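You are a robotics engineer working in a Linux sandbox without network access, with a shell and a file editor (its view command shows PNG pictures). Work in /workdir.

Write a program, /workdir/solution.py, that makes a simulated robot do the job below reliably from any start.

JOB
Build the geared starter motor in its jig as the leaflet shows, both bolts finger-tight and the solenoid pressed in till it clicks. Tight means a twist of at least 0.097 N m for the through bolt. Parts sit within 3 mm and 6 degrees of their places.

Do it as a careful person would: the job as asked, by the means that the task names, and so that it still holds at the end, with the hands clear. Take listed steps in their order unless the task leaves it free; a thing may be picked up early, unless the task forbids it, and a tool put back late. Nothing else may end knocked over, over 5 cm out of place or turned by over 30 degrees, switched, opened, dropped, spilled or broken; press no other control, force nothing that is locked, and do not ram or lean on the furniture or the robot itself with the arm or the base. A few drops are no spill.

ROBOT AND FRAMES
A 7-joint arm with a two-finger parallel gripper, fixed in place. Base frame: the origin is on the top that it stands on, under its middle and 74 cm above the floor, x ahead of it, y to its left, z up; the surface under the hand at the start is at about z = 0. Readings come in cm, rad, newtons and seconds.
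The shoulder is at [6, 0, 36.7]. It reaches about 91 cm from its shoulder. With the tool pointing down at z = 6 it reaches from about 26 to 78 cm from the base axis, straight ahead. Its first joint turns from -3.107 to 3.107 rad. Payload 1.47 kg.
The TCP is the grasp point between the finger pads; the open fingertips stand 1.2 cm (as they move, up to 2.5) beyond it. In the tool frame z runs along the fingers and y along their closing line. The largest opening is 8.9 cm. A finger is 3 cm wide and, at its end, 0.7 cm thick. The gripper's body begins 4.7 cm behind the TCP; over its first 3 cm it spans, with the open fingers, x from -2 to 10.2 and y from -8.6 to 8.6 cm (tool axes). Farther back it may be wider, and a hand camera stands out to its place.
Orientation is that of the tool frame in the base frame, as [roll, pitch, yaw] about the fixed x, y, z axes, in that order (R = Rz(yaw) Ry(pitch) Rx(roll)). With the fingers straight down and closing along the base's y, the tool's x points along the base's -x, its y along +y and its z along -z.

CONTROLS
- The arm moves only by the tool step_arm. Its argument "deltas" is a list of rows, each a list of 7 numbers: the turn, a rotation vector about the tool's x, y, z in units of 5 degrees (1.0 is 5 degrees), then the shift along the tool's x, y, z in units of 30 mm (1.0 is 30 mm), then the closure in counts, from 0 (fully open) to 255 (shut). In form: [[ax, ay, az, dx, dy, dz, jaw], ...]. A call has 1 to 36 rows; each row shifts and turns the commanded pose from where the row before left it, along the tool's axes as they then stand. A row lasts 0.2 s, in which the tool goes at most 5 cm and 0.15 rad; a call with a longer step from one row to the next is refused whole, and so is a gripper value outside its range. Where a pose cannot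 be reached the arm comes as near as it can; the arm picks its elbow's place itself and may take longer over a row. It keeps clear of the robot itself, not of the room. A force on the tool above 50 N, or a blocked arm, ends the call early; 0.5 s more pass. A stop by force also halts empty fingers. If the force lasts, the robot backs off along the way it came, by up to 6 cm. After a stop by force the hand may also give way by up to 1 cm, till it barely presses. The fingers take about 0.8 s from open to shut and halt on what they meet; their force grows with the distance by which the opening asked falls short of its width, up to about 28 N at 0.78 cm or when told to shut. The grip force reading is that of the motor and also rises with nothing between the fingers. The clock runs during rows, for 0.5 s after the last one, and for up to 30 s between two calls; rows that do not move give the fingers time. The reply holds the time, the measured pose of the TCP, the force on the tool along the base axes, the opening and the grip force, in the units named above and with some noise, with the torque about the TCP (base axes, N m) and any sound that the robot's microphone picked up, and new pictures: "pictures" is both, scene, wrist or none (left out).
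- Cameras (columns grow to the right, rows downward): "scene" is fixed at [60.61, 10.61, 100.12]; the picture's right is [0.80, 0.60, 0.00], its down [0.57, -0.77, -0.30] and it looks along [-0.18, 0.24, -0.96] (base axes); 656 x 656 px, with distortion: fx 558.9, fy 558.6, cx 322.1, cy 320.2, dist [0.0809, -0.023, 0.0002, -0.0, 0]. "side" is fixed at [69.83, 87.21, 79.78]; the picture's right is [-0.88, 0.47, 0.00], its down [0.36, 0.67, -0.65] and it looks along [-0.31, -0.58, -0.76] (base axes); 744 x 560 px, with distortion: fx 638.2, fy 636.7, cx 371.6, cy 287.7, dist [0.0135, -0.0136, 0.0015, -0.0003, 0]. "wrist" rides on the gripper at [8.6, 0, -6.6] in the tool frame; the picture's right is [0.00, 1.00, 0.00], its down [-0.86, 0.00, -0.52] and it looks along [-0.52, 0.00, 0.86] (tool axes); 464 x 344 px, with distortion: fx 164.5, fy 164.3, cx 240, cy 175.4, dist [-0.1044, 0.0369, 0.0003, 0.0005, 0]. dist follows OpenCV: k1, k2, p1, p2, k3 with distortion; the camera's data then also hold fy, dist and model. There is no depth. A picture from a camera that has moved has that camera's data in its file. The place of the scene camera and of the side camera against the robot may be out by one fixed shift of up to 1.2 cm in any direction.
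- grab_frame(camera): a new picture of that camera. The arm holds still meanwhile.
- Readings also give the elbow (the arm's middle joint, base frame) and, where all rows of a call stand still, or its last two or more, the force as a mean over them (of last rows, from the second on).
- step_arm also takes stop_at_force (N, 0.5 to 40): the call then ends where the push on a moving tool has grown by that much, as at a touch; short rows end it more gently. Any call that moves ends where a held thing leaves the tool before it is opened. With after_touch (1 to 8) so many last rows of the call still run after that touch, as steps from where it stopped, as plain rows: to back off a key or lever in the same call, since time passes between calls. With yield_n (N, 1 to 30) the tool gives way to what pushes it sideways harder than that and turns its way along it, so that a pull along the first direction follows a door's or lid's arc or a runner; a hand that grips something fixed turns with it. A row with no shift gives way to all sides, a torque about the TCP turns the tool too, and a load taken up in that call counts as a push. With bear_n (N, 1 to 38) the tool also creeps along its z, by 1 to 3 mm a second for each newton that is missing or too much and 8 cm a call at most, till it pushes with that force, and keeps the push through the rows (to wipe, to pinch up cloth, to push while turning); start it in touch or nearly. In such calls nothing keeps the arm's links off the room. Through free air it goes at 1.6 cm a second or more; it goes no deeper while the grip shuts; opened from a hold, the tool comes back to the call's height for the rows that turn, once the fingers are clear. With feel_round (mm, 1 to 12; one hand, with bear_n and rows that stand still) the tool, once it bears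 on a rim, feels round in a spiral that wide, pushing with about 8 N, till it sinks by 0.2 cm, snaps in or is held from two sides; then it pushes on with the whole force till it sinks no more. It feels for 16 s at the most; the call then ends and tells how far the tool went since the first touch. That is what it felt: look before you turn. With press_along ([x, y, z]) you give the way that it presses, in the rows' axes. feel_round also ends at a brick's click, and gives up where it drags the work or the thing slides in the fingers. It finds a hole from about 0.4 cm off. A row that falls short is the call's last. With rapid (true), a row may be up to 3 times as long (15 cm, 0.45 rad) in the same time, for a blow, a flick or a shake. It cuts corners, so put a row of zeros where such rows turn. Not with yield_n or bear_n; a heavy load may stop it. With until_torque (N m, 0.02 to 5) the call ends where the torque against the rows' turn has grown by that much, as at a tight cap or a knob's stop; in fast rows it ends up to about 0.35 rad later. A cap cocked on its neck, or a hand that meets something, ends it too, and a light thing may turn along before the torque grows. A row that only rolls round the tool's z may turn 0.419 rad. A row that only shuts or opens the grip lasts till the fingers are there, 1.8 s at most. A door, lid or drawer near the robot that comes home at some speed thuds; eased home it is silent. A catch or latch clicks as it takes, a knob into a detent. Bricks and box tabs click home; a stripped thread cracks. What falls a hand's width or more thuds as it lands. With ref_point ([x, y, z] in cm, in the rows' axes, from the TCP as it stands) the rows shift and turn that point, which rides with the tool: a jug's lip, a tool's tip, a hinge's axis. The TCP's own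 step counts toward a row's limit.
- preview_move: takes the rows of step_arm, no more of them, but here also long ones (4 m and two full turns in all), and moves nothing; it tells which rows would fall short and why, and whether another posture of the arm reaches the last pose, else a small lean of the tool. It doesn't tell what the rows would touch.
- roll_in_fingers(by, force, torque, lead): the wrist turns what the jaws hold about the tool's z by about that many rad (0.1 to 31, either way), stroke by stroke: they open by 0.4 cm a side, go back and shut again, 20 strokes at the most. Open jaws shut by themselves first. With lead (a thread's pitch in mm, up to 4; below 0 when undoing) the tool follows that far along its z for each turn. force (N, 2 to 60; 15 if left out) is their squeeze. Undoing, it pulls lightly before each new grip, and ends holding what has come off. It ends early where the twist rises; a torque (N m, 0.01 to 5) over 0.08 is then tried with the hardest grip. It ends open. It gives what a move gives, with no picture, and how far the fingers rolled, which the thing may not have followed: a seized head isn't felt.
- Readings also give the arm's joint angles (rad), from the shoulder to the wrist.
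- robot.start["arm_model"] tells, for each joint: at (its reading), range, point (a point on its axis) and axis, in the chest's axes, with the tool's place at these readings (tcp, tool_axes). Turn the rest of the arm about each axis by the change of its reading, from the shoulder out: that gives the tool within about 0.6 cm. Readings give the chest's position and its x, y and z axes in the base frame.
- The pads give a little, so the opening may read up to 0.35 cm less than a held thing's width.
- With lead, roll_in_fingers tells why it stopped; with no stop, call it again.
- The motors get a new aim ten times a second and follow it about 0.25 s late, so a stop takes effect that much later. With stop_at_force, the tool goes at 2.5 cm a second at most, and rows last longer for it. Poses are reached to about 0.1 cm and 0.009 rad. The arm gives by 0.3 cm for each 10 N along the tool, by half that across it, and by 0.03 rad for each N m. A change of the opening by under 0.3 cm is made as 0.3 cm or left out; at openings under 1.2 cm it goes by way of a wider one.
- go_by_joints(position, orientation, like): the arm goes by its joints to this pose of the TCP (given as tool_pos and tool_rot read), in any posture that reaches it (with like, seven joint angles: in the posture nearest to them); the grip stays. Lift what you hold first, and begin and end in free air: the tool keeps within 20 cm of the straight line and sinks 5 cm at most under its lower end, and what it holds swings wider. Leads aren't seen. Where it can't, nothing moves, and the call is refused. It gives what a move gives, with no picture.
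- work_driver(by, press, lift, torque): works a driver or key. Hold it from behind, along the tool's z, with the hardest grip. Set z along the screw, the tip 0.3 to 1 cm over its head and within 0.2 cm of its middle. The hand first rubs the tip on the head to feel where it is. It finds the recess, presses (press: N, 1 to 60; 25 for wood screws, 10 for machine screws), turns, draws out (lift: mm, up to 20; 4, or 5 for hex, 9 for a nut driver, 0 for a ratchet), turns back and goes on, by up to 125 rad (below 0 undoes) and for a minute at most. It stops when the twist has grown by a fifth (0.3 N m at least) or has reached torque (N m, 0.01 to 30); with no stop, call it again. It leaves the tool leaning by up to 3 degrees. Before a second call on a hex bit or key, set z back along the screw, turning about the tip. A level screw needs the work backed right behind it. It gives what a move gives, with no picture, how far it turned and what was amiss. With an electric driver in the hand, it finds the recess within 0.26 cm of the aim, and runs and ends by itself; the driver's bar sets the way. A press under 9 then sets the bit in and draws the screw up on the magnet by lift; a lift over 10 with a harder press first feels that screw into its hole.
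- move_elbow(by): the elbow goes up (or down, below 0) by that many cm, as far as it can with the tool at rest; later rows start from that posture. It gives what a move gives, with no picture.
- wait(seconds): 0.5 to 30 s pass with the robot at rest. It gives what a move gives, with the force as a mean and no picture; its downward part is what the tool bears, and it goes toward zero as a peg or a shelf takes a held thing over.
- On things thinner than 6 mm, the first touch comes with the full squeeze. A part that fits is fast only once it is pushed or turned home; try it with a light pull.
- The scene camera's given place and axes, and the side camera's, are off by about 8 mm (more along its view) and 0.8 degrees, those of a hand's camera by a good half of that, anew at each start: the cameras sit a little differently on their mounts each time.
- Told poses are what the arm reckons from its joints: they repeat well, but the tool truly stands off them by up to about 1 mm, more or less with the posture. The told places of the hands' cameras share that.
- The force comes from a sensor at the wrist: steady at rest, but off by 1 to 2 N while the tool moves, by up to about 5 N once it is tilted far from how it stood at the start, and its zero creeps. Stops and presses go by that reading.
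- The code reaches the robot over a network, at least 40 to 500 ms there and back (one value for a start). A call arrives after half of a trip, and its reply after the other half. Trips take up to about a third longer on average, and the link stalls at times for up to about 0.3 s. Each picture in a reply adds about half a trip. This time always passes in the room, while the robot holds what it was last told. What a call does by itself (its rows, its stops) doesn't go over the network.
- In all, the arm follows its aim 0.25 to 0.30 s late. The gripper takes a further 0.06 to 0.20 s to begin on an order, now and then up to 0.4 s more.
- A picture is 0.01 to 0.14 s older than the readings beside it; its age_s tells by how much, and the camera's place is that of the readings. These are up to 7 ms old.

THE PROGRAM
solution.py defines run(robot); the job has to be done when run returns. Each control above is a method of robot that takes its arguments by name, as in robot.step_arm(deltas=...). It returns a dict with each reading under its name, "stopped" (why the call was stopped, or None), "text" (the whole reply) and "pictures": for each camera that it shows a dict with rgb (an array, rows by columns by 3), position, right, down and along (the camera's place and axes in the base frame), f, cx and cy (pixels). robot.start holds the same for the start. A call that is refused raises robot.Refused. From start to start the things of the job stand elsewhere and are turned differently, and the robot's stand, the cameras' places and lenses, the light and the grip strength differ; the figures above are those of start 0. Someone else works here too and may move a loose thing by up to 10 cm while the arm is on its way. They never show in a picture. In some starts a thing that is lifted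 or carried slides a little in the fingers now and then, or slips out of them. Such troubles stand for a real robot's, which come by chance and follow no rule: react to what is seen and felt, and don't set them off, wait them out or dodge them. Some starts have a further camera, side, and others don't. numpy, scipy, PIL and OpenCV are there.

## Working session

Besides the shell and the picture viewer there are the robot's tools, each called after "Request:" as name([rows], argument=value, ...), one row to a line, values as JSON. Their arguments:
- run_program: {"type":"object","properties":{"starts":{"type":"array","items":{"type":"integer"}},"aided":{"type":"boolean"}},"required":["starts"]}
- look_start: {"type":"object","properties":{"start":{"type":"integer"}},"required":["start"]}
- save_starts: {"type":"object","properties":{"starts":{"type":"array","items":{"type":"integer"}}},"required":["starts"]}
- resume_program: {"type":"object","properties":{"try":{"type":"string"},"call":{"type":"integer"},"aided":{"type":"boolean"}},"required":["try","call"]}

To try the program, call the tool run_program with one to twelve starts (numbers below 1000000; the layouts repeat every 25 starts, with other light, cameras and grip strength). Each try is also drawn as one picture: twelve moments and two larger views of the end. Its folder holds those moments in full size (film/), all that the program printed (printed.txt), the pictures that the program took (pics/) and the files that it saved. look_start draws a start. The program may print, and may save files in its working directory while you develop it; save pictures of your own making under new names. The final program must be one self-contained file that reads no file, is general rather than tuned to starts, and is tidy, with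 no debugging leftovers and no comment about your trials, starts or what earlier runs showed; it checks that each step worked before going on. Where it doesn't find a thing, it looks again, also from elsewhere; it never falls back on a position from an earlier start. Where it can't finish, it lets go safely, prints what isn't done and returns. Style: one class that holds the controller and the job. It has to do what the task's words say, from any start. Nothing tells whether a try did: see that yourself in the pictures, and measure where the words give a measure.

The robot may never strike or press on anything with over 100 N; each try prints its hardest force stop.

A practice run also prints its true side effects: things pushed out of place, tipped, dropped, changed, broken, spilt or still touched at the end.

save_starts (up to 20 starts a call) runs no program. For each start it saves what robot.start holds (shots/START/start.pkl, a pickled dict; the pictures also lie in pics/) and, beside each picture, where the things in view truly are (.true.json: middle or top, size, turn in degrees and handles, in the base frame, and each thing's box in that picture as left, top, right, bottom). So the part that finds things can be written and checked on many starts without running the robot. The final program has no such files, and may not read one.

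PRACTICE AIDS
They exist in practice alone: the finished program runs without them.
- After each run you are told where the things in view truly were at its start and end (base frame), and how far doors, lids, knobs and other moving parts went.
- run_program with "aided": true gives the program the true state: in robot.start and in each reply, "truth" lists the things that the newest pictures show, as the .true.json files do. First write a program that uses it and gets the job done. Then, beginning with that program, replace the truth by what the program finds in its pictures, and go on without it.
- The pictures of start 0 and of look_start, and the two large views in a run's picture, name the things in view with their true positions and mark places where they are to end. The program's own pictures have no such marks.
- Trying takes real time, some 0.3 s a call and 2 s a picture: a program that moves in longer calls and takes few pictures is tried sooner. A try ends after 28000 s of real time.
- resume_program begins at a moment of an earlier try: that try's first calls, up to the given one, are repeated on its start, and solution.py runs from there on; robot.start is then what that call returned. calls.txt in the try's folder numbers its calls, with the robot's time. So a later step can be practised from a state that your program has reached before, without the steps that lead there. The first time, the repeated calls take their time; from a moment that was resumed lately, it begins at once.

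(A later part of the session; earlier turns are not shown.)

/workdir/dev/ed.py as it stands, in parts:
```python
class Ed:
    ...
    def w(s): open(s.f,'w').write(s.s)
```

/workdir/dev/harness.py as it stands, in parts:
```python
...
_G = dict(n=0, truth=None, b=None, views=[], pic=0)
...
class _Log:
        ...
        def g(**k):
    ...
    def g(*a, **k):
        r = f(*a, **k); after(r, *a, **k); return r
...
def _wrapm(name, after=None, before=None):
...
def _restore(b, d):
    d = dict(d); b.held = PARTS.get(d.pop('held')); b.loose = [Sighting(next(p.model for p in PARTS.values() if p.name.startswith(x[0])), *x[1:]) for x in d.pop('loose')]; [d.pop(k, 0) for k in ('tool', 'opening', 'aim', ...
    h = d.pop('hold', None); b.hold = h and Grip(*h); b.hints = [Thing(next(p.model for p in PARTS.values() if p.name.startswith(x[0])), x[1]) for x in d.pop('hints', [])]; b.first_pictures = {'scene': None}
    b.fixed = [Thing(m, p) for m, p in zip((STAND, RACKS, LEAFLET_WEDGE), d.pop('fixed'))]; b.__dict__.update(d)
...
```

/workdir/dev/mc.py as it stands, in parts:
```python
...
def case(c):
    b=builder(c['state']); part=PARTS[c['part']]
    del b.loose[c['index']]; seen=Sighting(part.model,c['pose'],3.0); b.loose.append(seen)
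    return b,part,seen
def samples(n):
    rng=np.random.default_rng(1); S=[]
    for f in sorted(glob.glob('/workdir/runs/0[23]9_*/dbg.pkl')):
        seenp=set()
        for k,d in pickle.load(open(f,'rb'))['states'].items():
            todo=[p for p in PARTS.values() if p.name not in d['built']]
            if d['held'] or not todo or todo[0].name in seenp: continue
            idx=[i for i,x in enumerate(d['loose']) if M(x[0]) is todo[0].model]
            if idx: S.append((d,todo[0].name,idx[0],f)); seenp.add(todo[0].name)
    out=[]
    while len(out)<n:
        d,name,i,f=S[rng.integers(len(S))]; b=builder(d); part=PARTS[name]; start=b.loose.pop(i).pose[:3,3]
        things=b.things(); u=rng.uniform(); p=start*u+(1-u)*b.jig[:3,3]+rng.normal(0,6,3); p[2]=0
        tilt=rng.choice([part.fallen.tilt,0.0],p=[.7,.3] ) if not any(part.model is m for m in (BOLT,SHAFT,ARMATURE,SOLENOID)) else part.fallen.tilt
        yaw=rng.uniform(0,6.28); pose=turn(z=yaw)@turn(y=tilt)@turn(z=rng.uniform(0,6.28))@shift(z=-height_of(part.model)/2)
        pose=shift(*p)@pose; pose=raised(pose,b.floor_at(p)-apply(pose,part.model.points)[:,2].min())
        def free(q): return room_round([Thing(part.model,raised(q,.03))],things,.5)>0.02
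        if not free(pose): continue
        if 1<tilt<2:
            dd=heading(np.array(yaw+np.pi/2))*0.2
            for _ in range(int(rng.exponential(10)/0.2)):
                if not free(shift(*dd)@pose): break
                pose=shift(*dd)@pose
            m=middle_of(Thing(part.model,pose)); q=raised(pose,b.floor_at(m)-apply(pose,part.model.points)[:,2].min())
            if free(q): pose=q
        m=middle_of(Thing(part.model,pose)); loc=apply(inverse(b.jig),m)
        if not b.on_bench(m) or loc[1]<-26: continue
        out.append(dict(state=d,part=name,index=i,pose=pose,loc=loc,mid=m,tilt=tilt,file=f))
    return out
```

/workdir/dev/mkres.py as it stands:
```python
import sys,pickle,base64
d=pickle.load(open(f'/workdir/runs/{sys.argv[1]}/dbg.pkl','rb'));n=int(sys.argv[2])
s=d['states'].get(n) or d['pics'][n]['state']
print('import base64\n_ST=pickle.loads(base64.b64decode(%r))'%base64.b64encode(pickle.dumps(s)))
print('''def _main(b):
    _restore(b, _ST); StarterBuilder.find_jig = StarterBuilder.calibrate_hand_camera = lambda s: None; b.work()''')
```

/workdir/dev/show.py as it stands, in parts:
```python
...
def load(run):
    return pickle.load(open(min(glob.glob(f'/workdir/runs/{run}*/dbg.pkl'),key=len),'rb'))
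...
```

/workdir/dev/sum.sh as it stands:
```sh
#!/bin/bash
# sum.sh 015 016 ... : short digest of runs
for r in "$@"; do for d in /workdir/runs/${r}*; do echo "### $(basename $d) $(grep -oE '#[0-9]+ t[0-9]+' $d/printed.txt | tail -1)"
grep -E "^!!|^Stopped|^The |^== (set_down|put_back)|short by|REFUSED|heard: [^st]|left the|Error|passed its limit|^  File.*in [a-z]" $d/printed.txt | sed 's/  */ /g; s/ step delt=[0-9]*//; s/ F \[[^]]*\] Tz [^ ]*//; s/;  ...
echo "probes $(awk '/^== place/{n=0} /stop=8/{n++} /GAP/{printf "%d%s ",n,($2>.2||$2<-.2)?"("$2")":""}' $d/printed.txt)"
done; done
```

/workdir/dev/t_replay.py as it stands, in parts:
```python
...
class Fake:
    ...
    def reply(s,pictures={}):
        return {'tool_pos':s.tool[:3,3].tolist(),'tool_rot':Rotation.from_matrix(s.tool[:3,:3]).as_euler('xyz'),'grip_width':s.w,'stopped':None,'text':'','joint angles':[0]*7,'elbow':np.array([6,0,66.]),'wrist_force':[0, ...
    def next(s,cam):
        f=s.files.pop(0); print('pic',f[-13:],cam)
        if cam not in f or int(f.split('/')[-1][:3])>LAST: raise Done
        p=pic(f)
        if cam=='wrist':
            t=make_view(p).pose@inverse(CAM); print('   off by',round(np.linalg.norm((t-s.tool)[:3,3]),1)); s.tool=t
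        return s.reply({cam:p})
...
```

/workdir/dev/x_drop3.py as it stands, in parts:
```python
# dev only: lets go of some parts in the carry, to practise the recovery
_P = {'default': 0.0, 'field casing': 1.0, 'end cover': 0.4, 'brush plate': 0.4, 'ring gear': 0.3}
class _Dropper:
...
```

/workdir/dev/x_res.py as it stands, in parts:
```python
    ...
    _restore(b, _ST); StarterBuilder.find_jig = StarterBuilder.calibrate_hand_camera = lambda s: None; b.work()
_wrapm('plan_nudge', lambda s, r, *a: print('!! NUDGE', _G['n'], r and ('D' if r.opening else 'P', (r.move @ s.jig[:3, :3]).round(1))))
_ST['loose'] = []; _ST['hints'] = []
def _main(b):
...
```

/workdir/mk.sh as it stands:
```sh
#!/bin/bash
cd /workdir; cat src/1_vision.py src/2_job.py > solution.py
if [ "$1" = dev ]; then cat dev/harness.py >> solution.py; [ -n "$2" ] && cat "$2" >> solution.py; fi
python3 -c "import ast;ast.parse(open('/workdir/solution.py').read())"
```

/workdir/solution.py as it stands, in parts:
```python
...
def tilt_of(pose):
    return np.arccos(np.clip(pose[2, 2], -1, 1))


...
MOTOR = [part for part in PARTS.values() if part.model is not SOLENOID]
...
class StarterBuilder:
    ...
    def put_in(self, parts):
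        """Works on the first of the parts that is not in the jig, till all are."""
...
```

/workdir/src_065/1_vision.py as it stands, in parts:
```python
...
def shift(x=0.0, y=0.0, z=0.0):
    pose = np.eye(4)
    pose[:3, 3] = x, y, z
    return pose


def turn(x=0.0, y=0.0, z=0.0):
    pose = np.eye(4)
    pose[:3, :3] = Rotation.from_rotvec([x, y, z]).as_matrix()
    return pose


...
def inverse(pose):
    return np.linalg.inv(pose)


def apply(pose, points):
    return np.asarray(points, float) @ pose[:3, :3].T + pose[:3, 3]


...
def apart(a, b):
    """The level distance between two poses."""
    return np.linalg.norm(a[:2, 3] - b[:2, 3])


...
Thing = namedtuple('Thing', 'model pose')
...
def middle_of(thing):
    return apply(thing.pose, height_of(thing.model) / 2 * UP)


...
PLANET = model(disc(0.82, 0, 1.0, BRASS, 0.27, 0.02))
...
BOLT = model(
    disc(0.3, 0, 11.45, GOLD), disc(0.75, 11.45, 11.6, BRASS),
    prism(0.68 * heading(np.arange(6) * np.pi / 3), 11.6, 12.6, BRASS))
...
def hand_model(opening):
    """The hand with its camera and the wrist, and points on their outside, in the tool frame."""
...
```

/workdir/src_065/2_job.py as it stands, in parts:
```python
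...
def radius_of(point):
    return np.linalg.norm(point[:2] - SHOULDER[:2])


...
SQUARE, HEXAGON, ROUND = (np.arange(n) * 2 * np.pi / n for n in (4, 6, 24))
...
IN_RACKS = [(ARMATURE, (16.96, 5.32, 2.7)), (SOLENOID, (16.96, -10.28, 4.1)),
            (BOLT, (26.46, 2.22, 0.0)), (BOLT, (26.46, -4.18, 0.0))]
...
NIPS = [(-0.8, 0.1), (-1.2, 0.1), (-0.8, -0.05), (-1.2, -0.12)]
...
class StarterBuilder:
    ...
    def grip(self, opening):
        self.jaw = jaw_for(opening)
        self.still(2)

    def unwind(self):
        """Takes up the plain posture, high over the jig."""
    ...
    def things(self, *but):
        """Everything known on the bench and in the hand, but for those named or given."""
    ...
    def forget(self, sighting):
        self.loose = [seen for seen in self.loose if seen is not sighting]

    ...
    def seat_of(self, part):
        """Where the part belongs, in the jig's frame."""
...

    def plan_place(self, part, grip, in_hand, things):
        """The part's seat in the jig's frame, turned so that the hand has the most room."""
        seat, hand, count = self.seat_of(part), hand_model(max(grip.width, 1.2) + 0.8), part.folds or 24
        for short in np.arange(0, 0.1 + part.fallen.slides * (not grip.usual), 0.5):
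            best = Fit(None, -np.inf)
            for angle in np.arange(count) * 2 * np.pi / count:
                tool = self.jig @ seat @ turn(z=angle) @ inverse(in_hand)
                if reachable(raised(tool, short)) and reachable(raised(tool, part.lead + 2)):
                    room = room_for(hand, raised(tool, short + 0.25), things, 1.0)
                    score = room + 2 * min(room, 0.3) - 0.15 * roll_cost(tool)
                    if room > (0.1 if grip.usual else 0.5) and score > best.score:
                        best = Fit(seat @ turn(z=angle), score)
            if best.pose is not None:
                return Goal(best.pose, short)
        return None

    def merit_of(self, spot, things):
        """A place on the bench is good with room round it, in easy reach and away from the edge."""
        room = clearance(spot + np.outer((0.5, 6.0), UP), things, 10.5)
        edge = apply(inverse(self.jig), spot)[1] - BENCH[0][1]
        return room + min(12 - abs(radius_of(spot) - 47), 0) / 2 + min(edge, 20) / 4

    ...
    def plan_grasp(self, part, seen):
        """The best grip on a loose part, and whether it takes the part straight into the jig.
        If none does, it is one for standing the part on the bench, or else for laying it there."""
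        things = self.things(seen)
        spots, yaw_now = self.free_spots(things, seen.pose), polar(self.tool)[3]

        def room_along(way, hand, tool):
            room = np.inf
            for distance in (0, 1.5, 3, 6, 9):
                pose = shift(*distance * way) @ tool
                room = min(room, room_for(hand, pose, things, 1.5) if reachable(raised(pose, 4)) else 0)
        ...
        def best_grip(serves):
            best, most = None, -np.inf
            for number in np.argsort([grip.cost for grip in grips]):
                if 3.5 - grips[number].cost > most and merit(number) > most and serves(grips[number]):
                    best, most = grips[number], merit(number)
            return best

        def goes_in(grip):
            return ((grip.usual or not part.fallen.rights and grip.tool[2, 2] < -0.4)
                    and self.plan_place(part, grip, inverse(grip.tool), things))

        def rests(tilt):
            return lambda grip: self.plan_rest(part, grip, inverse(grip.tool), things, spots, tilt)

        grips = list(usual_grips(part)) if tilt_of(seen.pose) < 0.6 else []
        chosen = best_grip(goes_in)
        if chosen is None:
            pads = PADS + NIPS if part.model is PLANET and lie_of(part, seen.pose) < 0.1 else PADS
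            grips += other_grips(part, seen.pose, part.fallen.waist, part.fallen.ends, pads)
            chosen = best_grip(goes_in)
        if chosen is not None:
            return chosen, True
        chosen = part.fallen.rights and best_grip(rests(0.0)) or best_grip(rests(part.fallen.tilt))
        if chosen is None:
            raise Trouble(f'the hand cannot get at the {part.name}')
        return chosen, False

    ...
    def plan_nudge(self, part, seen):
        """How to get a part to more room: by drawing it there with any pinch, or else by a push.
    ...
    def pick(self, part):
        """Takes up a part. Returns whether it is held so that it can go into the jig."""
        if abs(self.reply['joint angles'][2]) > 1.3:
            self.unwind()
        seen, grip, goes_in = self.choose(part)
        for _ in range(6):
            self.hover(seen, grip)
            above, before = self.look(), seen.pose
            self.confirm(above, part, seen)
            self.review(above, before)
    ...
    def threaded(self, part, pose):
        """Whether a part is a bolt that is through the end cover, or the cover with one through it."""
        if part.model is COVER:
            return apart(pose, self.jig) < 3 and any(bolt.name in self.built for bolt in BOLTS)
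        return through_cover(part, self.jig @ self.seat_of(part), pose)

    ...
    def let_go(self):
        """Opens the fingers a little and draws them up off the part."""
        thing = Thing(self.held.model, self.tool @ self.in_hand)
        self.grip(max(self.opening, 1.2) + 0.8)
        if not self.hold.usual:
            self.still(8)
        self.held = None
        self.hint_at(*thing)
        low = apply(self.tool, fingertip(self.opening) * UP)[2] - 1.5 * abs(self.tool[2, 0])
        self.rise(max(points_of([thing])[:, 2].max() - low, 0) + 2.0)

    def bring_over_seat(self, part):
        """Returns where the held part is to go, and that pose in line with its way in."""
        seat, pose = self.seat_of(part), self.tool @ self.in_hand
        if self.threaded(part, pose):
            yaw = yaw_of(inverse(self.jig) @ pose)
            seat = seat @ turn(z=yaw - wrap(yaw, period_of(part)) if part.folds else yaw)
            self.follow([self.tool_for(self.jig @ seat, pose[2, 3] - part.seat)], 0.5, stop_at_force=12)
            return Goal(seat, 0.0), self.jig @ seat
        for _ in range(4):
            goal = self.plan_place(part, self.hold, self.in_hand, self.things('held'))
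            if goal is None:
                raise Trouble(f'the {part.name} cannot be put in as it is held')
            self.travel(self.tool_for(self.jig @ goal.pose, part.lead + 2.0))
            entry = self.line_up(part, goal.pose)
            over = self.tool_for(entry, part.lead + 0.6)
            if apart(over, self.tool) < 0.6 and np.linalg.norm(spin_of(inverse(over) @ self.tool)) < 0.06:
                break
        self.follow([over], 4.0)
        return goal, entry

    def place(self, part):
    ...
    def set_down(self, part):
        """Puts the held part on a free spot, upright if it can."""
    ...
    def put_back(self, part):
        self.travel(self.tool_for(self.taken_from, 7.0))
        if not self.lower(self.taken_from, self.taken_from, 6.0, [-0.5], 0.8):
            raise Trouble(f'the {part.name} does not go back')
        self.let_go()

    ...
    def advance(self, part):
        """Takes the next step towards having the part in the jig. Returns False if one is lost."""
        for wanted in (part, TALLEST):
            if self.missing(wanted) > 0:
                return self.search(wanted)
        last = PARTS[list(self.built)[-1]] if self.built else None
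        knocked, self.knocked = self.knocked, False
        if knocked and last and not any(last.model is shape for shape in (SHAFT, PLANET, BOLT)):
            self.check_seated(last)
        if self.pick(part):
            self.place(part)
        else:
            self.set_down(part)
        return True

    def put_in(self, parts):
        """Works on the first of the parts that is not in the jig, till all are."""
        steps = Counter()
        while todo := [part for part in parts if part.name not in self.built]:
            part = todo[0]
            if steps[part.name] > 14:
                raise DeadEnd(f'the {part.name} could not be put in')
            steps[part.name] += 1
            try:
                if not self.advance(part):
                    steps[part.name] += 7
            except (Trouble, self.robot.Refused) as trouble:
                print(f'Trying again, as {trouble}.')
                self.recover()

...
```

View /workdir/dev/rack.png

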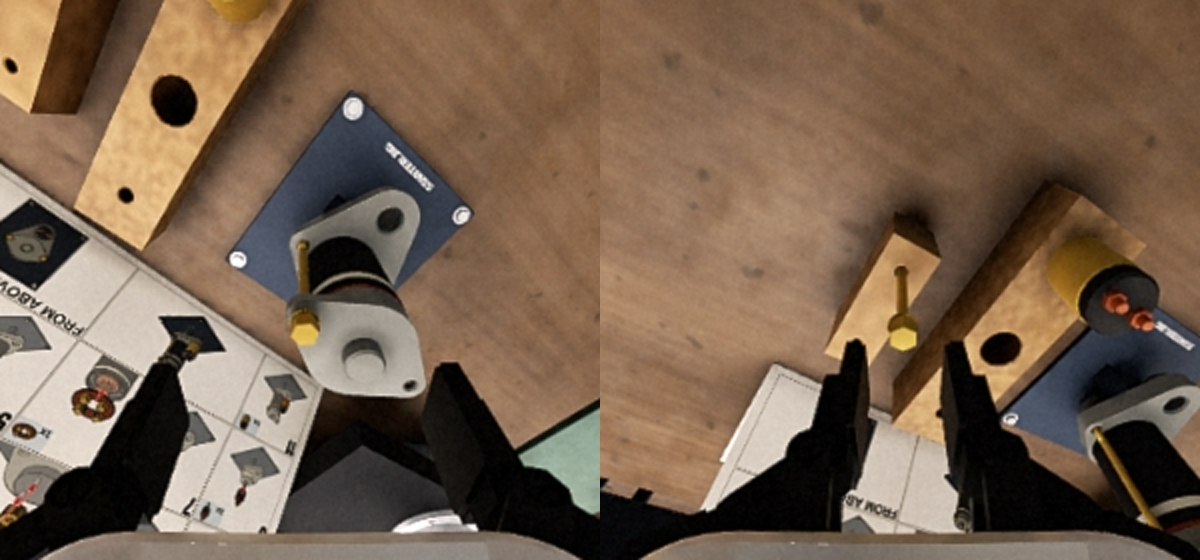

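```bash
cd /workdir && python3 - <<'EOF'
import sys; sys.path.insert(0,'dev')
from ed import Ed
e=Ed('src/2_job.py')
e.r('''    def plan_place(self, part, grip, in_hand, things):
        """The part's seat in the jig's frame, turned so that the hand has the most room."""
        seat, hand, count = self.seat_of(part), hand_model(max(grip.width, 1.2) + 0.8), part.folds or 24
''','''    def plan_place(self, part, grip, in_hand, things, seat):
        """A seat for the part in the jig's frame, turned so that the hand has the most room."""
        hand, count = hand_model(max(grip.width, 1.2) + 0.8), part.folds or 24
''')
e.r('''    def merit_of(self, spot, things):
''','''    def plan_racking(self, part, grip, in_hand, things, pose):
        """A free hole in the rack for a bolt that is not held by its head; None if there is none.
        Held so, it could only be dropped on to its thread, and might throw the end cover off."""
        if part.model is not BOLT or grip.usual or self.threaded(part, pose):
            return None
        for hole in (shift(*place) for shape, place in IN_RACKS if shape is BOLT):
            if all(apart(self.jig @ hole, thing.pose) > 1 for thing in things):
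                goal = self.plan_place(part, grip, in_hand, things, hole)
                if goal is not None and not goal.short:
                    return goal
        return None

    def merit_of(self, spot, things):
''')
e.r('''                    and self.plan_place(part, grip, inverse(grip.tool), things))
''','''                    and self.plan_place(part, grip, inverse(grip.tool), things, self.seat_of(part)))

        def goes_in_rack(grip):
            return self.plan_racking(part, grip, inverse(grip.tool), things, seen.pose)
''')
e.r('''part.fallen.ends, pads)
            chosen = best_grip(goes_in)
''','''part.fallen.ends, pads)
            chosen = part.model is BOLT and best_grip(goes_in_rack) or best_grip(goes_in)
''')
e.r('''"""The best grip on a loose part, and whether it takes the part straight into the jig.
''','''"""The best grip on a loose part, and whether it takes the part into the jig or its rack.
''')
e.r('''"""Takes up a part. Returns whether it is held so that it can go into the jig."""''','''"""Takes up a part. Returns whether it is held so that it can go into the jig or its rack."""''')
e.r("goal = self.plan_place(part, self.hold, self.in_hand, self.things('held'))","goal = self.plan_place(part, self.hold, self.in_hand, self.things('held'), seat)")
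e.r('''        self.grip(max(self.opening, 1.2) + 0.8)
''','''        under_head = self.held.model is BOLT and not self.hold.usual
        self.grip(max(self.opening, 1.2) + (1.8 if under_head else 0.8))
''')
e.r('''        if self.pick(part):
            self.place(part)
        else:
            self.set_down(part)
        return True
''','''        if not self.pick(part):
            self.set_down(part)
        elif hole := self.plan_racking(part, self.hold, self.in_hand, self.things('held'), self.taken_from):
            self.taken_from = self.jig @ hole.pose
            self.put_back(part)
        else:
            self.place(part)
        return True
''')
e.r("steps[part.name] > 14","steps[part.name] > 20").r("steps[part.name] += 7","steps[part.name] += 10")
e.w()
s=open('dev/x_drop3.py').read()
s=s.replace("_P = {'default': 0.0, 'field casing': 1.0, 'end cover': 0.4, 'brush plate': 0.4, 'ring gear': 0.3}","_P = {'default': 0.0, 'through bolt': 1.0}")
s+="_wrapm('plan_nudge', lambda s, r, *a: print('!! NUDGE', _G['n'], r and ('D' if r.opening else 'P', (r.move @ s.jig[:3, :3]).round(1))))\n"
open('dev/x_drop5.py','w').write(s)
EOF
cat > dev/t_rack.py <<'EOF'
exec(open('/workdir/dev/mc.py').read())
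from multiprocessing import Pool
C=[c for c in pickle.load(open('/workdir/dev/mc.pkl','rb')) if 'bolt' in c['part'] and c['res']!='NONE']
def one(c):
    b,part,seen=case(c); t=time.time()
    try: g,ok=b.plan_grasp(part,seen)
    except Trouble: return c['res'],'NONE',0
    r='rest' if not ok else 'rack' if b.plan_racking(part,g,inverse(g.tool),b.things(seen),seen.pose) else 'direct r%d'%radius_of(apply(b.jig,(26.46,-1,0)))
    return c['res'],r,time.time()-t
with Pool(2) as p: R=p.map(one,C)
print(Counter(r[:2] for r in R),max(r[2] for r in R))
EOF
timeout 570 python3 dev/t_rack.py
```

```text
Counter({('rest', 'rest'): 13, ('in', 'rack'): 13, ('rest', 'rack'): 8}) 71.36041450500488
```

```bash
cd /workdir && python3 - <<'EOF'
import sys; sys.path.insert(0,'dev')
from ed import Ed
e=Ed('src/2_job.py')
e.r('''        """A free hole in the rack for a bolt that is not held by its head; None if there is none.
        Held so, it could only be dropped on to its thread, and might throw the end cover off."""
        if part.model is not BOLT or grip.usual or self.threaded(part, pose):
''','''        """A free hole in the rack for a fallen bolt, to take it by its head there; else None.
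        Held by its shank, it could only be dropped on to its thread, and might throw the cover off."""
        if part.model is not BOLT or grip.usual or tilt_of(pose) < 0.4:
''')
e.w()
EOF
./mk.sh dev dev/x_drop5.py
```

```text
(no output)
```

Request:
run_program(starts=[12,14,10,9,4,13], aided=true)

```text
start 12: the program ran to its end; ended at 2276 s after 774 calls; force stops 0; side effects: starter bolt on the floor; picture: runs/068_start12/film.png
truly, at the start (base frame, cm): drive shaft middle [15.9, -33.5, 3.5], turned 161.0 degrees; planet gear middle [38.6, -44.5, 0.5], turned 138.0 degrees; planet gear middle [20.7, -18.1, 0.5], turned 22.0 degrees; planet gear middle [19.2, -42.0, 0.5], turned 176.0 degrees; ring gear middle [26.9, -51.1, 1.2], turned -61.0 degrees; gear shield middle [40.8, -32.2, 0.7], turned 7.0 degrees; armature middle [19.7, -14.0, 7.6], turned 90.0 degrees; field casing middle [17.8, -52.9, 4.1], turned -96.0 degrees; brush plate middle [45.9, -46.3, 0.7], turned -174.0 degrees; end cover middle [33.2, -69.9, 1.6], turned -171.0 degrees; through bolt middle [29.2, -4.5, 6.3], turned 90.0 degrees; through bolt middle [22.8, -4.5, 6.3], turned 90.0 degrees; solenoid middle [35.3, -14.0, 7.9], turned 90.0 degrees; leaflet middle [-0.8, -39.3, 13.3], turned 97.0 degrees
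truly, at the end (base frame, cm): field casing middle [25.0, -31.1, 10.1], turned 16.0 degrees; brush plate middle [24.9, -31.1, 14.9], turned -180.0 degrees; end cover middle [25.0, -31.0, 16.1], turned -89.0 degrees; through bolt middle [68.7, -7.7, -73.5], turned 93.0 degrees; through bolt middle [25.0, -27.0, 11.9], turned 0.0 degrees; solenoid middle [35.3, -14.0, 7.9], turned 90.0 degrees; scrap tray middle [23.5, 31.0, 1.8], turned 90.0 degrees

start 14: the program ran to its end; ended at 1310 s after 407 calls; force stops 0; side effects: none; picture: runs/068_start14/film.png
truly, at the start (base frame, cm): drive shaft middle [34.5, 20.3, 3.5], turned -91.0 degrees; planet gear middle [56.7, 35.9, 0.5], turned 89.0 degrees; planet gear middle [29.9, 30.9, 0.5], turned -80.0 degrees; planet gear middle [49.5, 53.9, 0.5], turned 27.0 degrees; ring gear middle [75.3, 45.2, 1.2], turned 129.0 degrees; gear shield middle [40.7, 45.3, 0.7], turned -21.0 degrees; armature middle [24.0, 24.7, 7.6], turned -180.0 degrees; field casing middle [53.7, 43.2, 4.1], turned 157.0 degrees; brush plate middle [64.0, 48.0, 0.7], turned 37.0 degrees; end cover middle [75.7, 30.4, 1.6], turned 9.0 degrees; through bolt middle [14.5, 34.2, 6.3], turned -180.0 degrees; through bolt middle [14.5, 27.8, 6.3], turned -180.0 degrees; solenoid middle [24.0, 40.3, 7.9], turned -180.0 degrees; leaflet middle [51.2, 3.3, 13.3], turned 175.0 degrees
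truly, at the end (base frame, cm): field casing middle [41.1, 30.1, 10.1], turned 158.0 degrees; brush plate middle [41.1, 30.0, 14.9], turned 0.0 degrees; end cover middle [41.0, 30.0, 16.1], turned -1.0 degrees; through bolt middle [45.0, 30.0, 11.3], turned 21.0 degrees; through bolt middle [37.0, 30.0, 11.3], turned -73.0 degrees; solenoid middle [41.0, 35.6, 8.5], turned -178.0 degrees; leaflet middle [51.2, 3.3, 13.3], turned 175.0 degrees

start 10: the program ran to its end; ended at 776 s after 211 calls; force stops 0; side effects: none; picture: runs/068_start10/film.png
truly, at the start (base frame, cm): drive shaft middle [34.1, 13.7, 3.5], turned -11.0 degrees; planet gear middle [60.0, -1.7, 0.5], turned -41.0 degrees; planet gear middle [41.5, -16.3, 0.5], turned -5.0 degrees; planet gear middle [57.4, 4.1, 0.5], turned -39.0 degrees; ring gear middle [34.8, -25.0, 1.2], turned -104.0 degrees; gear shield middle [50.1, -10.4, 0.7], turned -133.0 degrees; armature middle [50.0, 22.2, 7.6], turned 45.0 degrees; field casing middle [32.8, -0.7, 4.1], turned 154.0 degrees; brush plate middle [38.9, -7.4, 0.7], turned 46.0 degrees; end cover middle [18.9, -20.5, 1.6], turned -71.0 degrees; through bolt middle [63.4, 22.2, 6.3], turned 45.0 degrees; through bolt middle [58.9, 26.7, 6.3], turned 45.0 degrees; solenoid middle [61.0, 11.1, 7.9], turned 45.0 degrees
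truly, at the end (base frame, cm): drive shaft middle [41.7, 6.3, 4.5], turned 45.0 degrees; planet gear middle [41.4, 5.0, 7.5], turned 20.0 degrees; planet gear middle [43.1, 6.7, 7.5], turned 41.0 degrees; planet gear middle [56.1, 10.7, 0.8], turned 110.0 degrees; ring gear middle [34.8, -25.0, 1.2], turned -104.0 degrees; gear shield middle [50.1, -10.4, 0.7], turned -133.0 degrees; armature middle [50.0, 22.2, 7.6], turned 45.0 degrees; field casing middle [32.8, -0.7, 4.1], turned 154.0 degrees; brush plate middle [38.9, -7.4, 0.7], turned 46.0 degrees; end cover middle [18.9, -20.5, 1.6], turned -71.0 degrees; through bolt middle [63.4, 22.2, 6.3], turned 45.0 degrees; through bolt middle [58.9, 26.7, 6.3], turned 45.0 degrees; solenoid middle [61.0, 11.2, 7.9], turned 40.0 degrees; leaflet middle [32.0, 33.0, 13.3], turned 44.0 degrees

start 9: the program ran to its end; ended at 1787 s after 604 calls; force stops 0; side effects: none; picture: runs/068_start9/film.png
truly, at the start (base frame, cm): drive shaft middle [44.1, 39.3, 3.5], turned -168.0 degrees; planet gear middle [21.4, 43.3, 0.5], turned 147.0 degrees; planet gear middle [16.5, 23.1, 0.5], turned -12.0 degrees; planet gear middle [35.2, -4.7, 0.5], turned -34.0 degrees; ring gear middle [40.8, 17.7, 1.2], turned 153.0 degrees; gear shield middle [42.3, 7.3, 0.7], turned 75.0 degrees; armature middle [19.7, 51.0, 7.6], turned 90.0 degrees; field casing middle [23.5, 19.5, 4.1], turned -97.0 degrees; brush plate middle [33.1, 6.4, 0.7], turned 77.0 degrees; end cover middle [20.5, 5.9, 1.6], turned -76.0 degrees; through bolt middle [29.2, 60.5, 6.3], turned 90.0 degrees; through bolt middle [22.8, 60.5, 6.3], turned 90.0 degrees; solenoid middle [35.3, 51.0, 7.9], turned 90.0 degrees;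 leaflet middle [2.4, 44.8, 13.3], turned 87.0 degrees
truly, at the end (base frame, cm): field casing middle [25.1, 34.0, 10.1], turned -81.0 degrees; brush plate middle [25.0, 34.1, 14.9], turned -180.0 degrees; end cover middle [25.0, 34.1, 16.1], turned -90.0 degrees; through bolt middle [27.1, 38.0, 11.4], turned 116.0 degrees; through bolt middle [25.0, 38.0, 11.9], turned 15.0 degrees; solenoid middle [35.3, 51.0, 7.9], turned 90.0 degrees; leaflet middle [2.4, 44.8, 13.3], turned 87.0 degrees

start 4: the program ran to its end; ended at 1723 s after 522 calls; force stops 0; side effects: none; picture: runs/068_start4/film.png
truly, at the start (base frame, cm): drive shaft middle [55.1, 1.4, 3.5], turned 134.0 degrees; planet gear middle [35.6, -6.2, 0.5], turned 166.0 degrees; planet gear middle [33.3, -21.9, 0.5], turned 122.0 degrees; planet gear middle [76.5, -12.1, 0.5], turned -51.0 degrees; ring gear middle [60.1, -11.4, 1.2], turned 71.0 degrees; gear shield middle [67.8, -16.6, 0.7], turned 84.0 degrees; armature middle [27.4, -6.6, 7.6], turned 135.0 degrees; field casing middle [50.5, -31.1, 4.1], turned 85.0 degrees; brush plate middle [67.4, -33.3, 0.7], turned -86.0 degrees; end cover middle [58.5, -45.4, 1.6], turned 56.0 degrees; through bolt middle [27.4, 6.9, 6.3], turned 135.0 degrees; through bolt middle [22.8, 2.3, 6.3], turned 135.0 degrees; solenoid middle [38.4, 4.4, 7.9], turned 135.0 degrees; leaflet middle [27.2, -37.3, 13.3], turned 129.0 degrees
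truly, at the end (base frame, cm): field casing middle [43.2, -14.9, 10.1], turned 99.0 degrees; brush plate middle [43.2, -14.9, 14.8], turned -45.0 degrees; end cover middle [43.1, -14.9, 16.1], turned 135.0 degrees; through bolt middle [46.0, -17.7, 11.3], turned 151.0 degrees; through bolt middle [40.3, -12.0, 11.3], turned 66.0 degrees; solenoid middle [47.1, -10.9, 8.5], turned 135.0 degrees; leaflet middle [27.2, -37.3, 13.3], turned 129.0 degrees

start 13: the program ran to its end; ended at 709 s after 364 calls; force stops 0; side effects: none; picture: runs/068_start13/film.png
truly, at the start (base frame, cm): drive shaft middle [58.8, 34.1, 3.5], turned 175.0 degrees; planet gear middle [47.5, 36.8, 0.5], turned 37.0 degrees; planet gear middle [80.1, 27.1, 0.5], turned -172.0 degrees; planet gear middle [57.6, 42.9, 0.5], turned -80.0 degrees; ring gear middle [82.2, 9.3, 1.2], turned -87.0 degrees; gear shield middle [49.1, 43.4, 0.7], turned 7.0 degrees; armature middle [29.0, 19.7, 7.6], turned -180.0 degrees; field casing middle [68.2, 17.9, 4.1], turned 137.0 degrees; brush plate middle [67.4, 36.4, 0.7], turned -143.0 degrees; end cover middle [79.0, 39.4, 1.6], turned -92.0 degrees; through bolt middle [19.5, 29.2, 6.3], turned -180.0 degrees; through bolt middle [19.5, 22.8, 6.3], turned -180.0 degrees; solenoid middle [29.0, 35.3, 7.9], turned -180.0 degrees; leaflet middle [39.6, -2.2, 13.3], turned -169.0 degrees
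truly, at the end (base frame, cm): field casing middle [46.1, 25.1, 10.1], turned 152.0 degrees; brush plate middle [46.0, 25.1, 14.9], turned -90.0 degrees; end cover middle [46.0, 25.0, 16.1], turned 0.0 degrees; through bolt middle [19.5, 29.2, 6.3], turned -180.0 degrees; through bolt middle [8.9, 34.6, 0.5], turned -97.0 degrees; solenoid middle [29.0, 35.3, 7.9], turned -180.0 degrees; scrap tray middle [-16.0, 23.5, 1.8], turned -180.0 degrees
```

```bash
cd /workdir && cp dev/solution_065.py solution.py; for s in 14 4 9 13 10; do N=60 W=105 dev/sum.sh 068_start$s | grep -v "^probes\|INSPECT [0-9]* False\|has slipped\|no .* was seen where\|cannot get at" | sed 's/ err \[[^]]*\]//; s/through bolt/B/; s/planet gear/P/' | head -24; done
```

```text
### 068_start14 #407 t1309
SLID armature call 123 [0.02 -0.04 -0.11] tilt 2 0
DROPPING B 1 call 183 row 21 of 27
INSPECT 203 at [11.2 -10.5 0.5] tilt 87 88
GRASP 206 lean -31 w 0.6 in True 56
== put_back B 1 214
INSPECT 227 at [26.6 2.2 6.2] tilt 0 0
DROPPING B 2 call 262 row 20 of 36
INSPECT 276 at [6.4 -5.5 3.8] tilt 55 56
GRASP 276 lean 27 w 0.6 in True -39
pick 283 : the fingers did not close on the B 2
INSPECT 293 at [6.2 -5.4 3.7] tilt 56 56
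GRASP 293 lean -30 w 0.6 in True 34
== put_back B 2 301
INSPECT 312 at [26.4 2.2 6.3] tilt 1 1
The starter motor is built.
### 068_start4 #522 t1723
 #158 t378.7 p [55.89, -23.47, 6.93] w 1.72 1.8 e 56 stopped in row 12: LEFT
INSPECT 171 at [-17.6 -3.1 0.6] tilt 0 0
 #195 t479.0 p [57.01, -39.36, 9.03] w 0.0 22.7 e 51 stopped in row 6: LEFT
INSPECT 215 at [-30.1 7.3 1.6] tilt 0 0
 #224 t581.2 p [54.53, -30.31, 8.92] w 0.0 21.8 e 56 stopped in row 10: LEFT
INSPECT 237 at [-18.9 7.9 1.6] tilt 0 0
DROPPING B 1 call 262 row 22 of 27
INSPECT 271 at [1.6 5. 2.] tilt 101 90
GRASP 273 lean 12 w 1.15 in True 0
 #281 t750.9 stop=15 p [35.13, -23.7, 9.3] w 0.0 23.0 e 64 stopped in row 13: LEFT
pick 281 : the B 1 did not come up
INSPECT 294 at [1.4 4.7 1.] tilt 90 90
GRASP 296 lean 0 w 1.15 in True 0
 #304 t827.2 stop=15 p [36.08, -22.35, 9.99] w 0.0 22.8 e 64 stopped in row 14: LEFT
pick 304 : the B 1 did not come up
INSPECT 312 at [3.4 5.8 1.] tilt 90 90
GRASP 315 lean 0 w 1.15 in True 0
== put_back B 1 323
INSPECT 337 at [26.4 2.2 6.3] tilt 2 2
DROPPING B 2 call 374 row 16 of 36
INSPECT 388 at [8.9 -11.8 0.6] tilt 87 88
GRASP 388 lean -3 w 1.15 in True 0
== put_back B 2 396
### 068_start9 #604 t1786
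SLID armature call 135 [0.03 0.04 -0.03] tilt 2 0
DROPPING B 1 call 195 row 8 of 25
INSPECT 209 at [9.3 -0.7 6.2] tilt 85 85
GRASP 212 lean -22 w 0.6 in False -101
 #220 t526.1 p [28.09, 40.85, 14.28] w 0.0 21.4 e 59 stopped in row 7: LEFT
pick 220 : the B 1 did not come up
INSPECT 241 at [11.6 -20.4 0.5] tilt 88 88
GRASP 244 lean -31 w 0.6 in True 56
== put_back B 1 253
INSPECT 270 at [26.5 2.2 6.2] tilt 0 0
DROPPING B 2 call 304 row 22 of 31
 #355 t975.7 p [-1.14, 23.52, 36.9] w 8.84 0.0 e 59 [-0.784, 0.901, 2.796, 2.581, -0.274, 1.433, 0.229] o
 #358 t982.1 p [-3.57, 23.69, 38.06] w 8.84 0.2 e 59 [-0.663, 0.862, 2.777, 2.527, -0.278, 1.447, 0.314] 
The B 2 is not to be seen.
 #515 t1509.3 p [-0.41, 23.05, 36.71] w 8.84 0.1 e 58 [1.206, -0.956, 0.436, 2.581, 0.347, 1.487, -0.51] 
 #518 t1516.7 p [-3.5, 23.69, 37.98] w 8.84 0.1 e 61 [1.845, -0.796, 0.079, 2.539, 0.054, 1.396, -0.072] 
The B 2 is not to be seen.
Stopped, as the B 2 could not be put in. Not done: the through bolt 2 is not in its place; the
### 068_start13 #364 t709
SLID armature call 131 [-0.16 0.02 -0.06] tilt 2 0
DROPPING B 1 call 194 row 11 of 27
INSPECT 208 at [8.6 -2.1 6.2] tilt 84 85
GRASP 213 lean 22 w 0.6 in False 101
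== set_down B 1 223
 #237 t557.1 p [8.69, 34.73, 13.56] w 8.84 0.0 e 60 [2.149, 0.527, -0.85, 2.171, -2.52, -0.702, 3.051] ou
 #238 t560.3 p [2.3, 37.82, 15.1] w 8.84 0.1 e 60 [2.072, 0.494, -0.534, 2.007, -2.768, -0.731, 2.311] ou
INSPECT 240 at [37.1 -9.5 0.6] tilt 86 88
GRASP 240 lean -30 w 0.6 in True 56
 #243 t576.4 p [3.19, 37.17, 18.69] w 2.24 0.0 e 61 [2.117, 0.426, -0.471, 1.974, -3.053, -0.813, 2.407] 
 #244 t577.5 p [3.18, 37.44, 18.81] w 2.24 0.1 e 61 [2.115, 0.431, -0.473, 1.962, -3.049, -0.82, 2.403] o
 #246 t579.5 p [3.19, 37.44, 18.68] w 2.24 0.2 e 61 [2.117, 0.44, -0.471, 1.957, -3.054, -0.826, 2.402] o
 #247 t580.6 p [3.21, 37.62, 18.82] w 2.24 0.1 e 61 [2.115, 0.442, -0.471, 1.948, -3.053, -0.831, 2.4] ou
GRASP 249 lean -30 w 0.6 in True 56
 #250 t584.3 p [3.14, 37.64, 19.96] w 2.24 0.1 e 62 [2.122, 0.422, -0.48, 1.939, -3.061, -0.857, 2.405] o
 #251 t585.4 p [3.18, 37.79, 20.04] w 2.24 0.0 e 62 [2.121, 0.426, -0.478, 1.932, -3.06, -0.862, 2.403] o
 #253 t587.5 p [3.16, 37.78, 19.94] w 2.24 0.1 e 61 [2.121, 0.428, -0.478, 1.934, -3.06, -0.859, 2.403] o
 #254 t588.5 p [3.16, 37.79, 19.95] w 2.24 0.0 e 61 [2.121, 0.428, -0.478, 1.932, -3.06, -0.859, 2.403] o
GRASP 256 lean -30 w 0.6 in True 56
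 #257 t592.3 p [3.18, 37.75, 20.84] w 2.24 0.1 e 62 [2.18, 0.422, -0.543, 1.927, -3.049, -0.881, 2.386] o
 #258 t593.4 p [3.18, 37.73, 20.83] w 2.24 0.1 e 62 [2.18, 0.422, -0.543, 1.927, -3.049, -0.881, 2.386] o
 #260 t595.4 p [3.18, 37.73, 20.83] w 2.24 0.1 e 62 [2.18, 0.422, -0.543, 1.927, -3.049, -0.881, 2.386] o
 #261 t596.5 p [3.18, 37.73, 20.83] w 2.24 0.0 e 62 [2.18, 0.422, -0.543, 1.927, -3.049, -0.881, 2.386] o
### 068_start10 #211 t775
SLID P 1 call 50 [-0.01 -0.01 -0.] tilt 2 0
 #79 t160.3 p [52.66, 5.26, 7.43] w 0.0 22.8 e 60 stopped in row 6: LEFT
INSPECT 99 at [12.9 -7.8 0.8] tilt 90 90
NUDGE 99 ('P', array([-0.8, 2.9, 0.]))
INSPECT 115 at [13. -7.5 0.8] tilt 90 90
NUDGE 115 ('P', array([-0., 3., 0.]))
INSPECT 130 at [13.2 -7.1 0.8] tilt 90 90
NUDGE 130 None
INSPECT 140 at [13.2 -7.2 0.8] tilt 90 90
NUDGE 140 None
INSPECT 151 at [13.2 -7.2 0.8] tilt 90 90
NUDGE 151 None
INSPECT 162 at [13.2 -7.2 0.8] tilt 90 90
NUDGE 162 None
INSPECT 173 at [13.2 -7.2 0.8] tilt 90 90
NUDGE 173 None
INSPECT 186 at [13.2 -7.2 0.8] tilt 90 90
NUDGE 186 None
INSPECT 197 at [13.2 -7.2 0.8] tilt 90 90
NUDGE 197 None
INSPECT 208 at [13.2 -7.2 0.8] tilt 90 90
NUDGE 208 None
Stopped, as the P 3 could not be put in. Not done: the planet gear 3 is not in its place; the r
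```

```bash
cd /workdir && python3 - <<'EOF'
import sys; sys.path.insert(0,'dev')
from ed import Ed
e=Ed('src/2_job.py')
e.r('''        if abs(self.reply['joint angles'][2]) > 1.3:
            self.unwind()
''','''        joints = np.abs(self.reply['joint angles'])
        if joints[2] > 1.3 or joints[4] > 2.2:
            self.unwind()
''')
e.r('''        ways += [(turn(z=level) @ turn(x=angle), *ends[:2], [(0, ends[2]), (0.9, ends[2])])
                 for angle in SQUARE[1::2]]
''','''        on_ends = [(0, ends[2]), (0.9, ends[2])] + NIPS * (part.model is PLANET)
        ways += [(turn(z=level) @ turn(x=angle), *ends[:2], on_ends) for angle in SQUARE[1::2]]
''')
e.w()
EOF
cat > dev/t_edge.py <<'EOF'
exec(open('/workdir/dev/mc.py').read())
from multiprocessing import Pool
D=pickle.load(open('/workdir/runs/068_start10/dbg.pkl','rb'))
C=[]
st=next(d for k,d in D['states'].items() if k>=79 and len(d['built'])==3 and not d['held']); st=dict(st); st['fixed']=[*st['fixed'][:2],st['fixed'][2][:,[2,0,1,3]]]; st['loose']=[('planet gear',np.eye(4),1)]+[x for x in st['loose'] if x[0]!='planet gear']
for n in (99,115,130):
    pose=[f[2] for f in D['fits'] if f[0]==n and f[3]==1][-1]; C.append(dict(state=st,part='planet gear 3',index=0,pose=pose))
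rng=np.random.default_rng(3); S=[]
for f in sorted(glob.glob('/workdir/runs/0[23]9_*/dbg.pkl')):
    d=next(d for d in pickle.load(open(f,'rb'))['states'].values() if len(d['built'])==3 and not d['held'] and any(x[0]=='planet gear' for x in d['loose'])); S.append(d)
while len(C)<43:
    d=S[rng.integers(len(S))]; a=rng.uniform(0,np.pi); ext=.9*abs(np.sin(a))+.5*abs(np.cos(a))
    pose=d['jig']@shift(13.96-ext-rng.uniform(0,.3),rng.uniform(-13,8),.82)@turn(z=a)@turn(y=np.pi/2)@shift(z=-.5); pose[2,3]=.82
    C.append(dict(state=d,part='planet gear 3',index=[x[0] for x in d['loose']].index('planet gear'),pose=pose))
def one(c):
    b,part,seen=case(c); loc=inverse(b.jig)@seen.pose; tag=f"{middle_of(Thing(PLANET,loc))[1]:.0f}/{np.degrees(np.arctan2(loc[1,2],loc[0,2]))%180:.0f}"
    try: g,ok=b.plan_grasp(part,seen); return tag,'G%.1f'%g.width
    except Trouble: pass
    b.forget(seen); p=b.plan_nudge(part,seen)
    return tag,'NO' if p is None else 'D' if p.opening else 'P'
with Pool(2) as p: R=p.map(one,C,1)
print(R[:3],Counter(r[1] for r in R[3:]),[r for r in R[3:] if r[1] in('NO','P')])
EOF
SRC=src_065 timeout 280 python3 dev/t_edge.py; timeout 280 python3 dev/t_edge.py; grep -E "^  #(22[4-9]|23[0-7]) " runs/068_start13/printed.txt | cut -c1-100
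```

```text
  #224 t525.5 step delt=1 pict=wrist p [37.98, 29.42, 14.1] F [-0.1, -0.3, -0.7] Tz 0.01 w 0.57 27.2
  #225 t529.8 step delt=15 p [21.7, 35.97, 16.76] F [0.2, -0.6, -0.5] Tz 0.02 w 0.57 26.6 e 59
  #226 t531.2 move by=30 p [21.75, 35.98, 16.77] F [-0.1, -0.4, -0.2] Tz 0.01 w 0.57 26.3 e 61 out o
  #227 t535.3 step delt=17 p [5.99, 35.06, 9.83] F [-0.2, -0.6, -0.3] Tz -0.01 w 0.57 26.6 e 60
  #228 t538.6 step delt=13 stop=5 p [6.02, 35.11, 3.39] F [-0.1, -0.6, -0.4] Tz -0.01 w 0.57 26.3 e 
  #229 t540.8 step delt=10 stop=3 p [5.98, 35.1, 2.8] F [0.3, -0.1, 0.3] Tz 0.01 w 0.57 27.2 e 56 st
  #230 t542.3 step delt=2 p [5.98, 35.09, 2.81] F [0.1, -0.1, 0.4] Tz 0.0 w 2.99 0.1 e 56
  #231 t544.6 step delt=8 p [5.98, 35.1, 2.81] F [-0.1, -0.1, 0.2] Tz 0.01 w 2.99 0.0 e 56
  #232 t546.0 step delt=4 p [5.97, 35.02, 6.24] F [-0.1, -0.4, -0.1] Tz -0.01 w 2.99 0.1 e 58
  #233 t548.8 step delt=10 p [8.82, 34.64, 13.62] F [-0.1, 0.0, -0.2] Tz 0.0 w 8.84 0.1 e 62
  #234 t549.6 step delt=1 pict=wrist p [8.8, 34.65, 13.59] F [-0.1, -0.1, -0.1] Tz 0.0 w 8.84 0.0 e 
  #235 t554.2 step delt=19 p [8.73, 34.67, 13.52] F [-0.1, -0.3, -0.1] Tz 0.0 w 8.84 0.0 e 60
  #236 t555.1 step delt=1 pict=wrist p [8.73, 34.68, 13.54] F [-0.1, -0.3, -0.2] Tz 0.01 w 8.84 0.1 
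  #237 t557.1 step delt=19 p [8.69, 34.73, 13.56] F [-0.4, -0.3, 0.1] Tz 0.01 w 8.84 0.0 e 60 [2.149
```

```bash
cd /workdir && pkill -f t_edge; (python3 dev/t_edge.py; SRC=src_065 python3 dev/t_edge.py) > dev/edge.txt 2>&1 &
cd /workdir && python3 - <<'EOF'
import pickle
for r in ('068_start10','068_start13'): print(r,[k for k in pickle.load(open(f'runs/{r}/dbg.pkl','rb'))['states'] if 75<k<105 or 228<k<245])
EOF
python3 dev/mkres.py 068_start10 99 > dev/x_res.py && cat >> dev/x_res.py <<'EOF'
_wrapm('plan_nudge', lambda s, r, *a: print('!! NUDGE', _G['n'], r and ('D' if r.opening else 'P', (r.move @ s.jig[:3, :3]).round(1))))
def _main(b):
    _restore(b, _ST); b.put_in(MOTOR[:4])
EOF
./mk.sh dev dev/x_res.py
```

```text
068_start10 [78, 79, 81, 99]
068_start13 [83, 91, 99, 232, 240, 241, 242]
```

Request:
resume_program(try="068_start10", call=99, aided=true)

```text
start 10: the program ran to its end; ended at 509 s after 107 calls; force stops 0; side effects: none; picture: runs/069_start10/film.png
truly, at the start (base frame, cm): drive shaft middle [34.1, 13.7, 3.5], turned -11.0 degrees; planet gear middle [60.0, -1.7, 0.5], turned -41.0 degrees; planet gear middle [41.5, -16.3, 0.5], turned -5.0 degrees; planet gear middle [57.4, 4.1, 0.5], turned -39.0 degrees; ring gear middle [34.8, -25.0, 1.2], turned -104.0 degrees; gear shield middle [50.1, -10.4, 0.7], turned -133.0 degrees; armature middle [50.0, 22.2, 7.6], turned 45.0 degrees; field casing middle [32.8, -0.7, 4.1], turned 154.0 degrees; brush plate middle [38.9, -7.4, 0.7], turned 46.0 degrees; end cover middle [18.9, -20.5, 1.6], turned -71.0 degrees; through bolt middle [63.4, 22.2, 6.3], turned 45.0 degrees; through bolt middle [58.9, 26.7, 6.3], turned 45.0 degrees; solenoid middle [61.0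, 11.1, 7.9], turned 45.0 degrees
truly, at the end (base frame, cm): drive shaft middle [41.7, 6.4, 4.5], turned 44.0 degrees; planet gear middle [41.4, 5.1, 7.5], turned 18.0 degrees; planet gear middle [43.1, 6.7, 7.5], turned 40.0 degrees; planet gear middle [40.8, 7.4, 7.5], turned -142.0 degrees; ring gear middle [34.8, -25.0, 1.2], turned -104.0 degrees; gear shield middle [50.1, -10.4, 0.7], turned -133.0 degrees; armature middle [50.0, 22.2, 7.6], turned 45.0 degrees; field casing middle [32.8, -0.7, 4.1], turned 154.0 degrees; brush plate middle [38.9, -7.4, 0.7], turned 46.0 degrees; end cover middle [18.9, -20.5, 1.6], turned -71.0 degrees; through bolt middle [63.4, 22.2, 6.3], turned 45.0 degrees; through bolt middle [58.9, 26.7, 6.3], turned 45.0 degrees; solenoid middle [61.0, 11.1, 7.9], turned 45.0 degrees; leaflet middle [32.0, 33.0, 13.3], turned 44.0 degrees
```

```bash
cd /workdir && N=14 W=110 dev/sum.sh 069; cat dev/edge.txt
```

```text
### 069_start10 #107 t508
plan_grasp 0 : the hand cannot get at the planet gear 3
GRASP 0 lean -11 w 1.0 in False 0
NUDGE 0 ('P', array([-0., -9., 0.]))
pick 7 : no planet gear 3 was seen where the hand gets at it
INSPECT 18 at [13.6 -15.6 0.8] tilt 90 err [-0. 0.1 0.] 90
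GRASP 18 lean -11 w 1.0 in False 0
== set_down planet gear 3 26
INSPECT 39 at [8.2 -17.6 0.8] tilt 90 err [0. 0.1 0.] 90
GRASP 39 lean 39 w 1.6 in False 129
== set_down planet gear 3 48
INSPECT 63 at [8.3 -17.8 0.8] tilt 90 err [-0. 0.1 0.] 90
GRASP 63 lean 45 w 1.6 in False 135
== set_down planet gear 3 73
INSPECT 87 at [8.5 -17.2 0.5] tilt 0 err [0. 0.1 -0.] 180
probes 3 
```

```bash
cd /workdir && python3 dev/mkres.py 068_start13 240 > dev/x_res.py && cat >> dev/x_res.py <<'EOF'
def _main(b):
    _restore(b, _ST); b.put_in(MOTOR[:11])
EOF
./mk.sh dev dev/x_res.py
```

```text
(no output)
```

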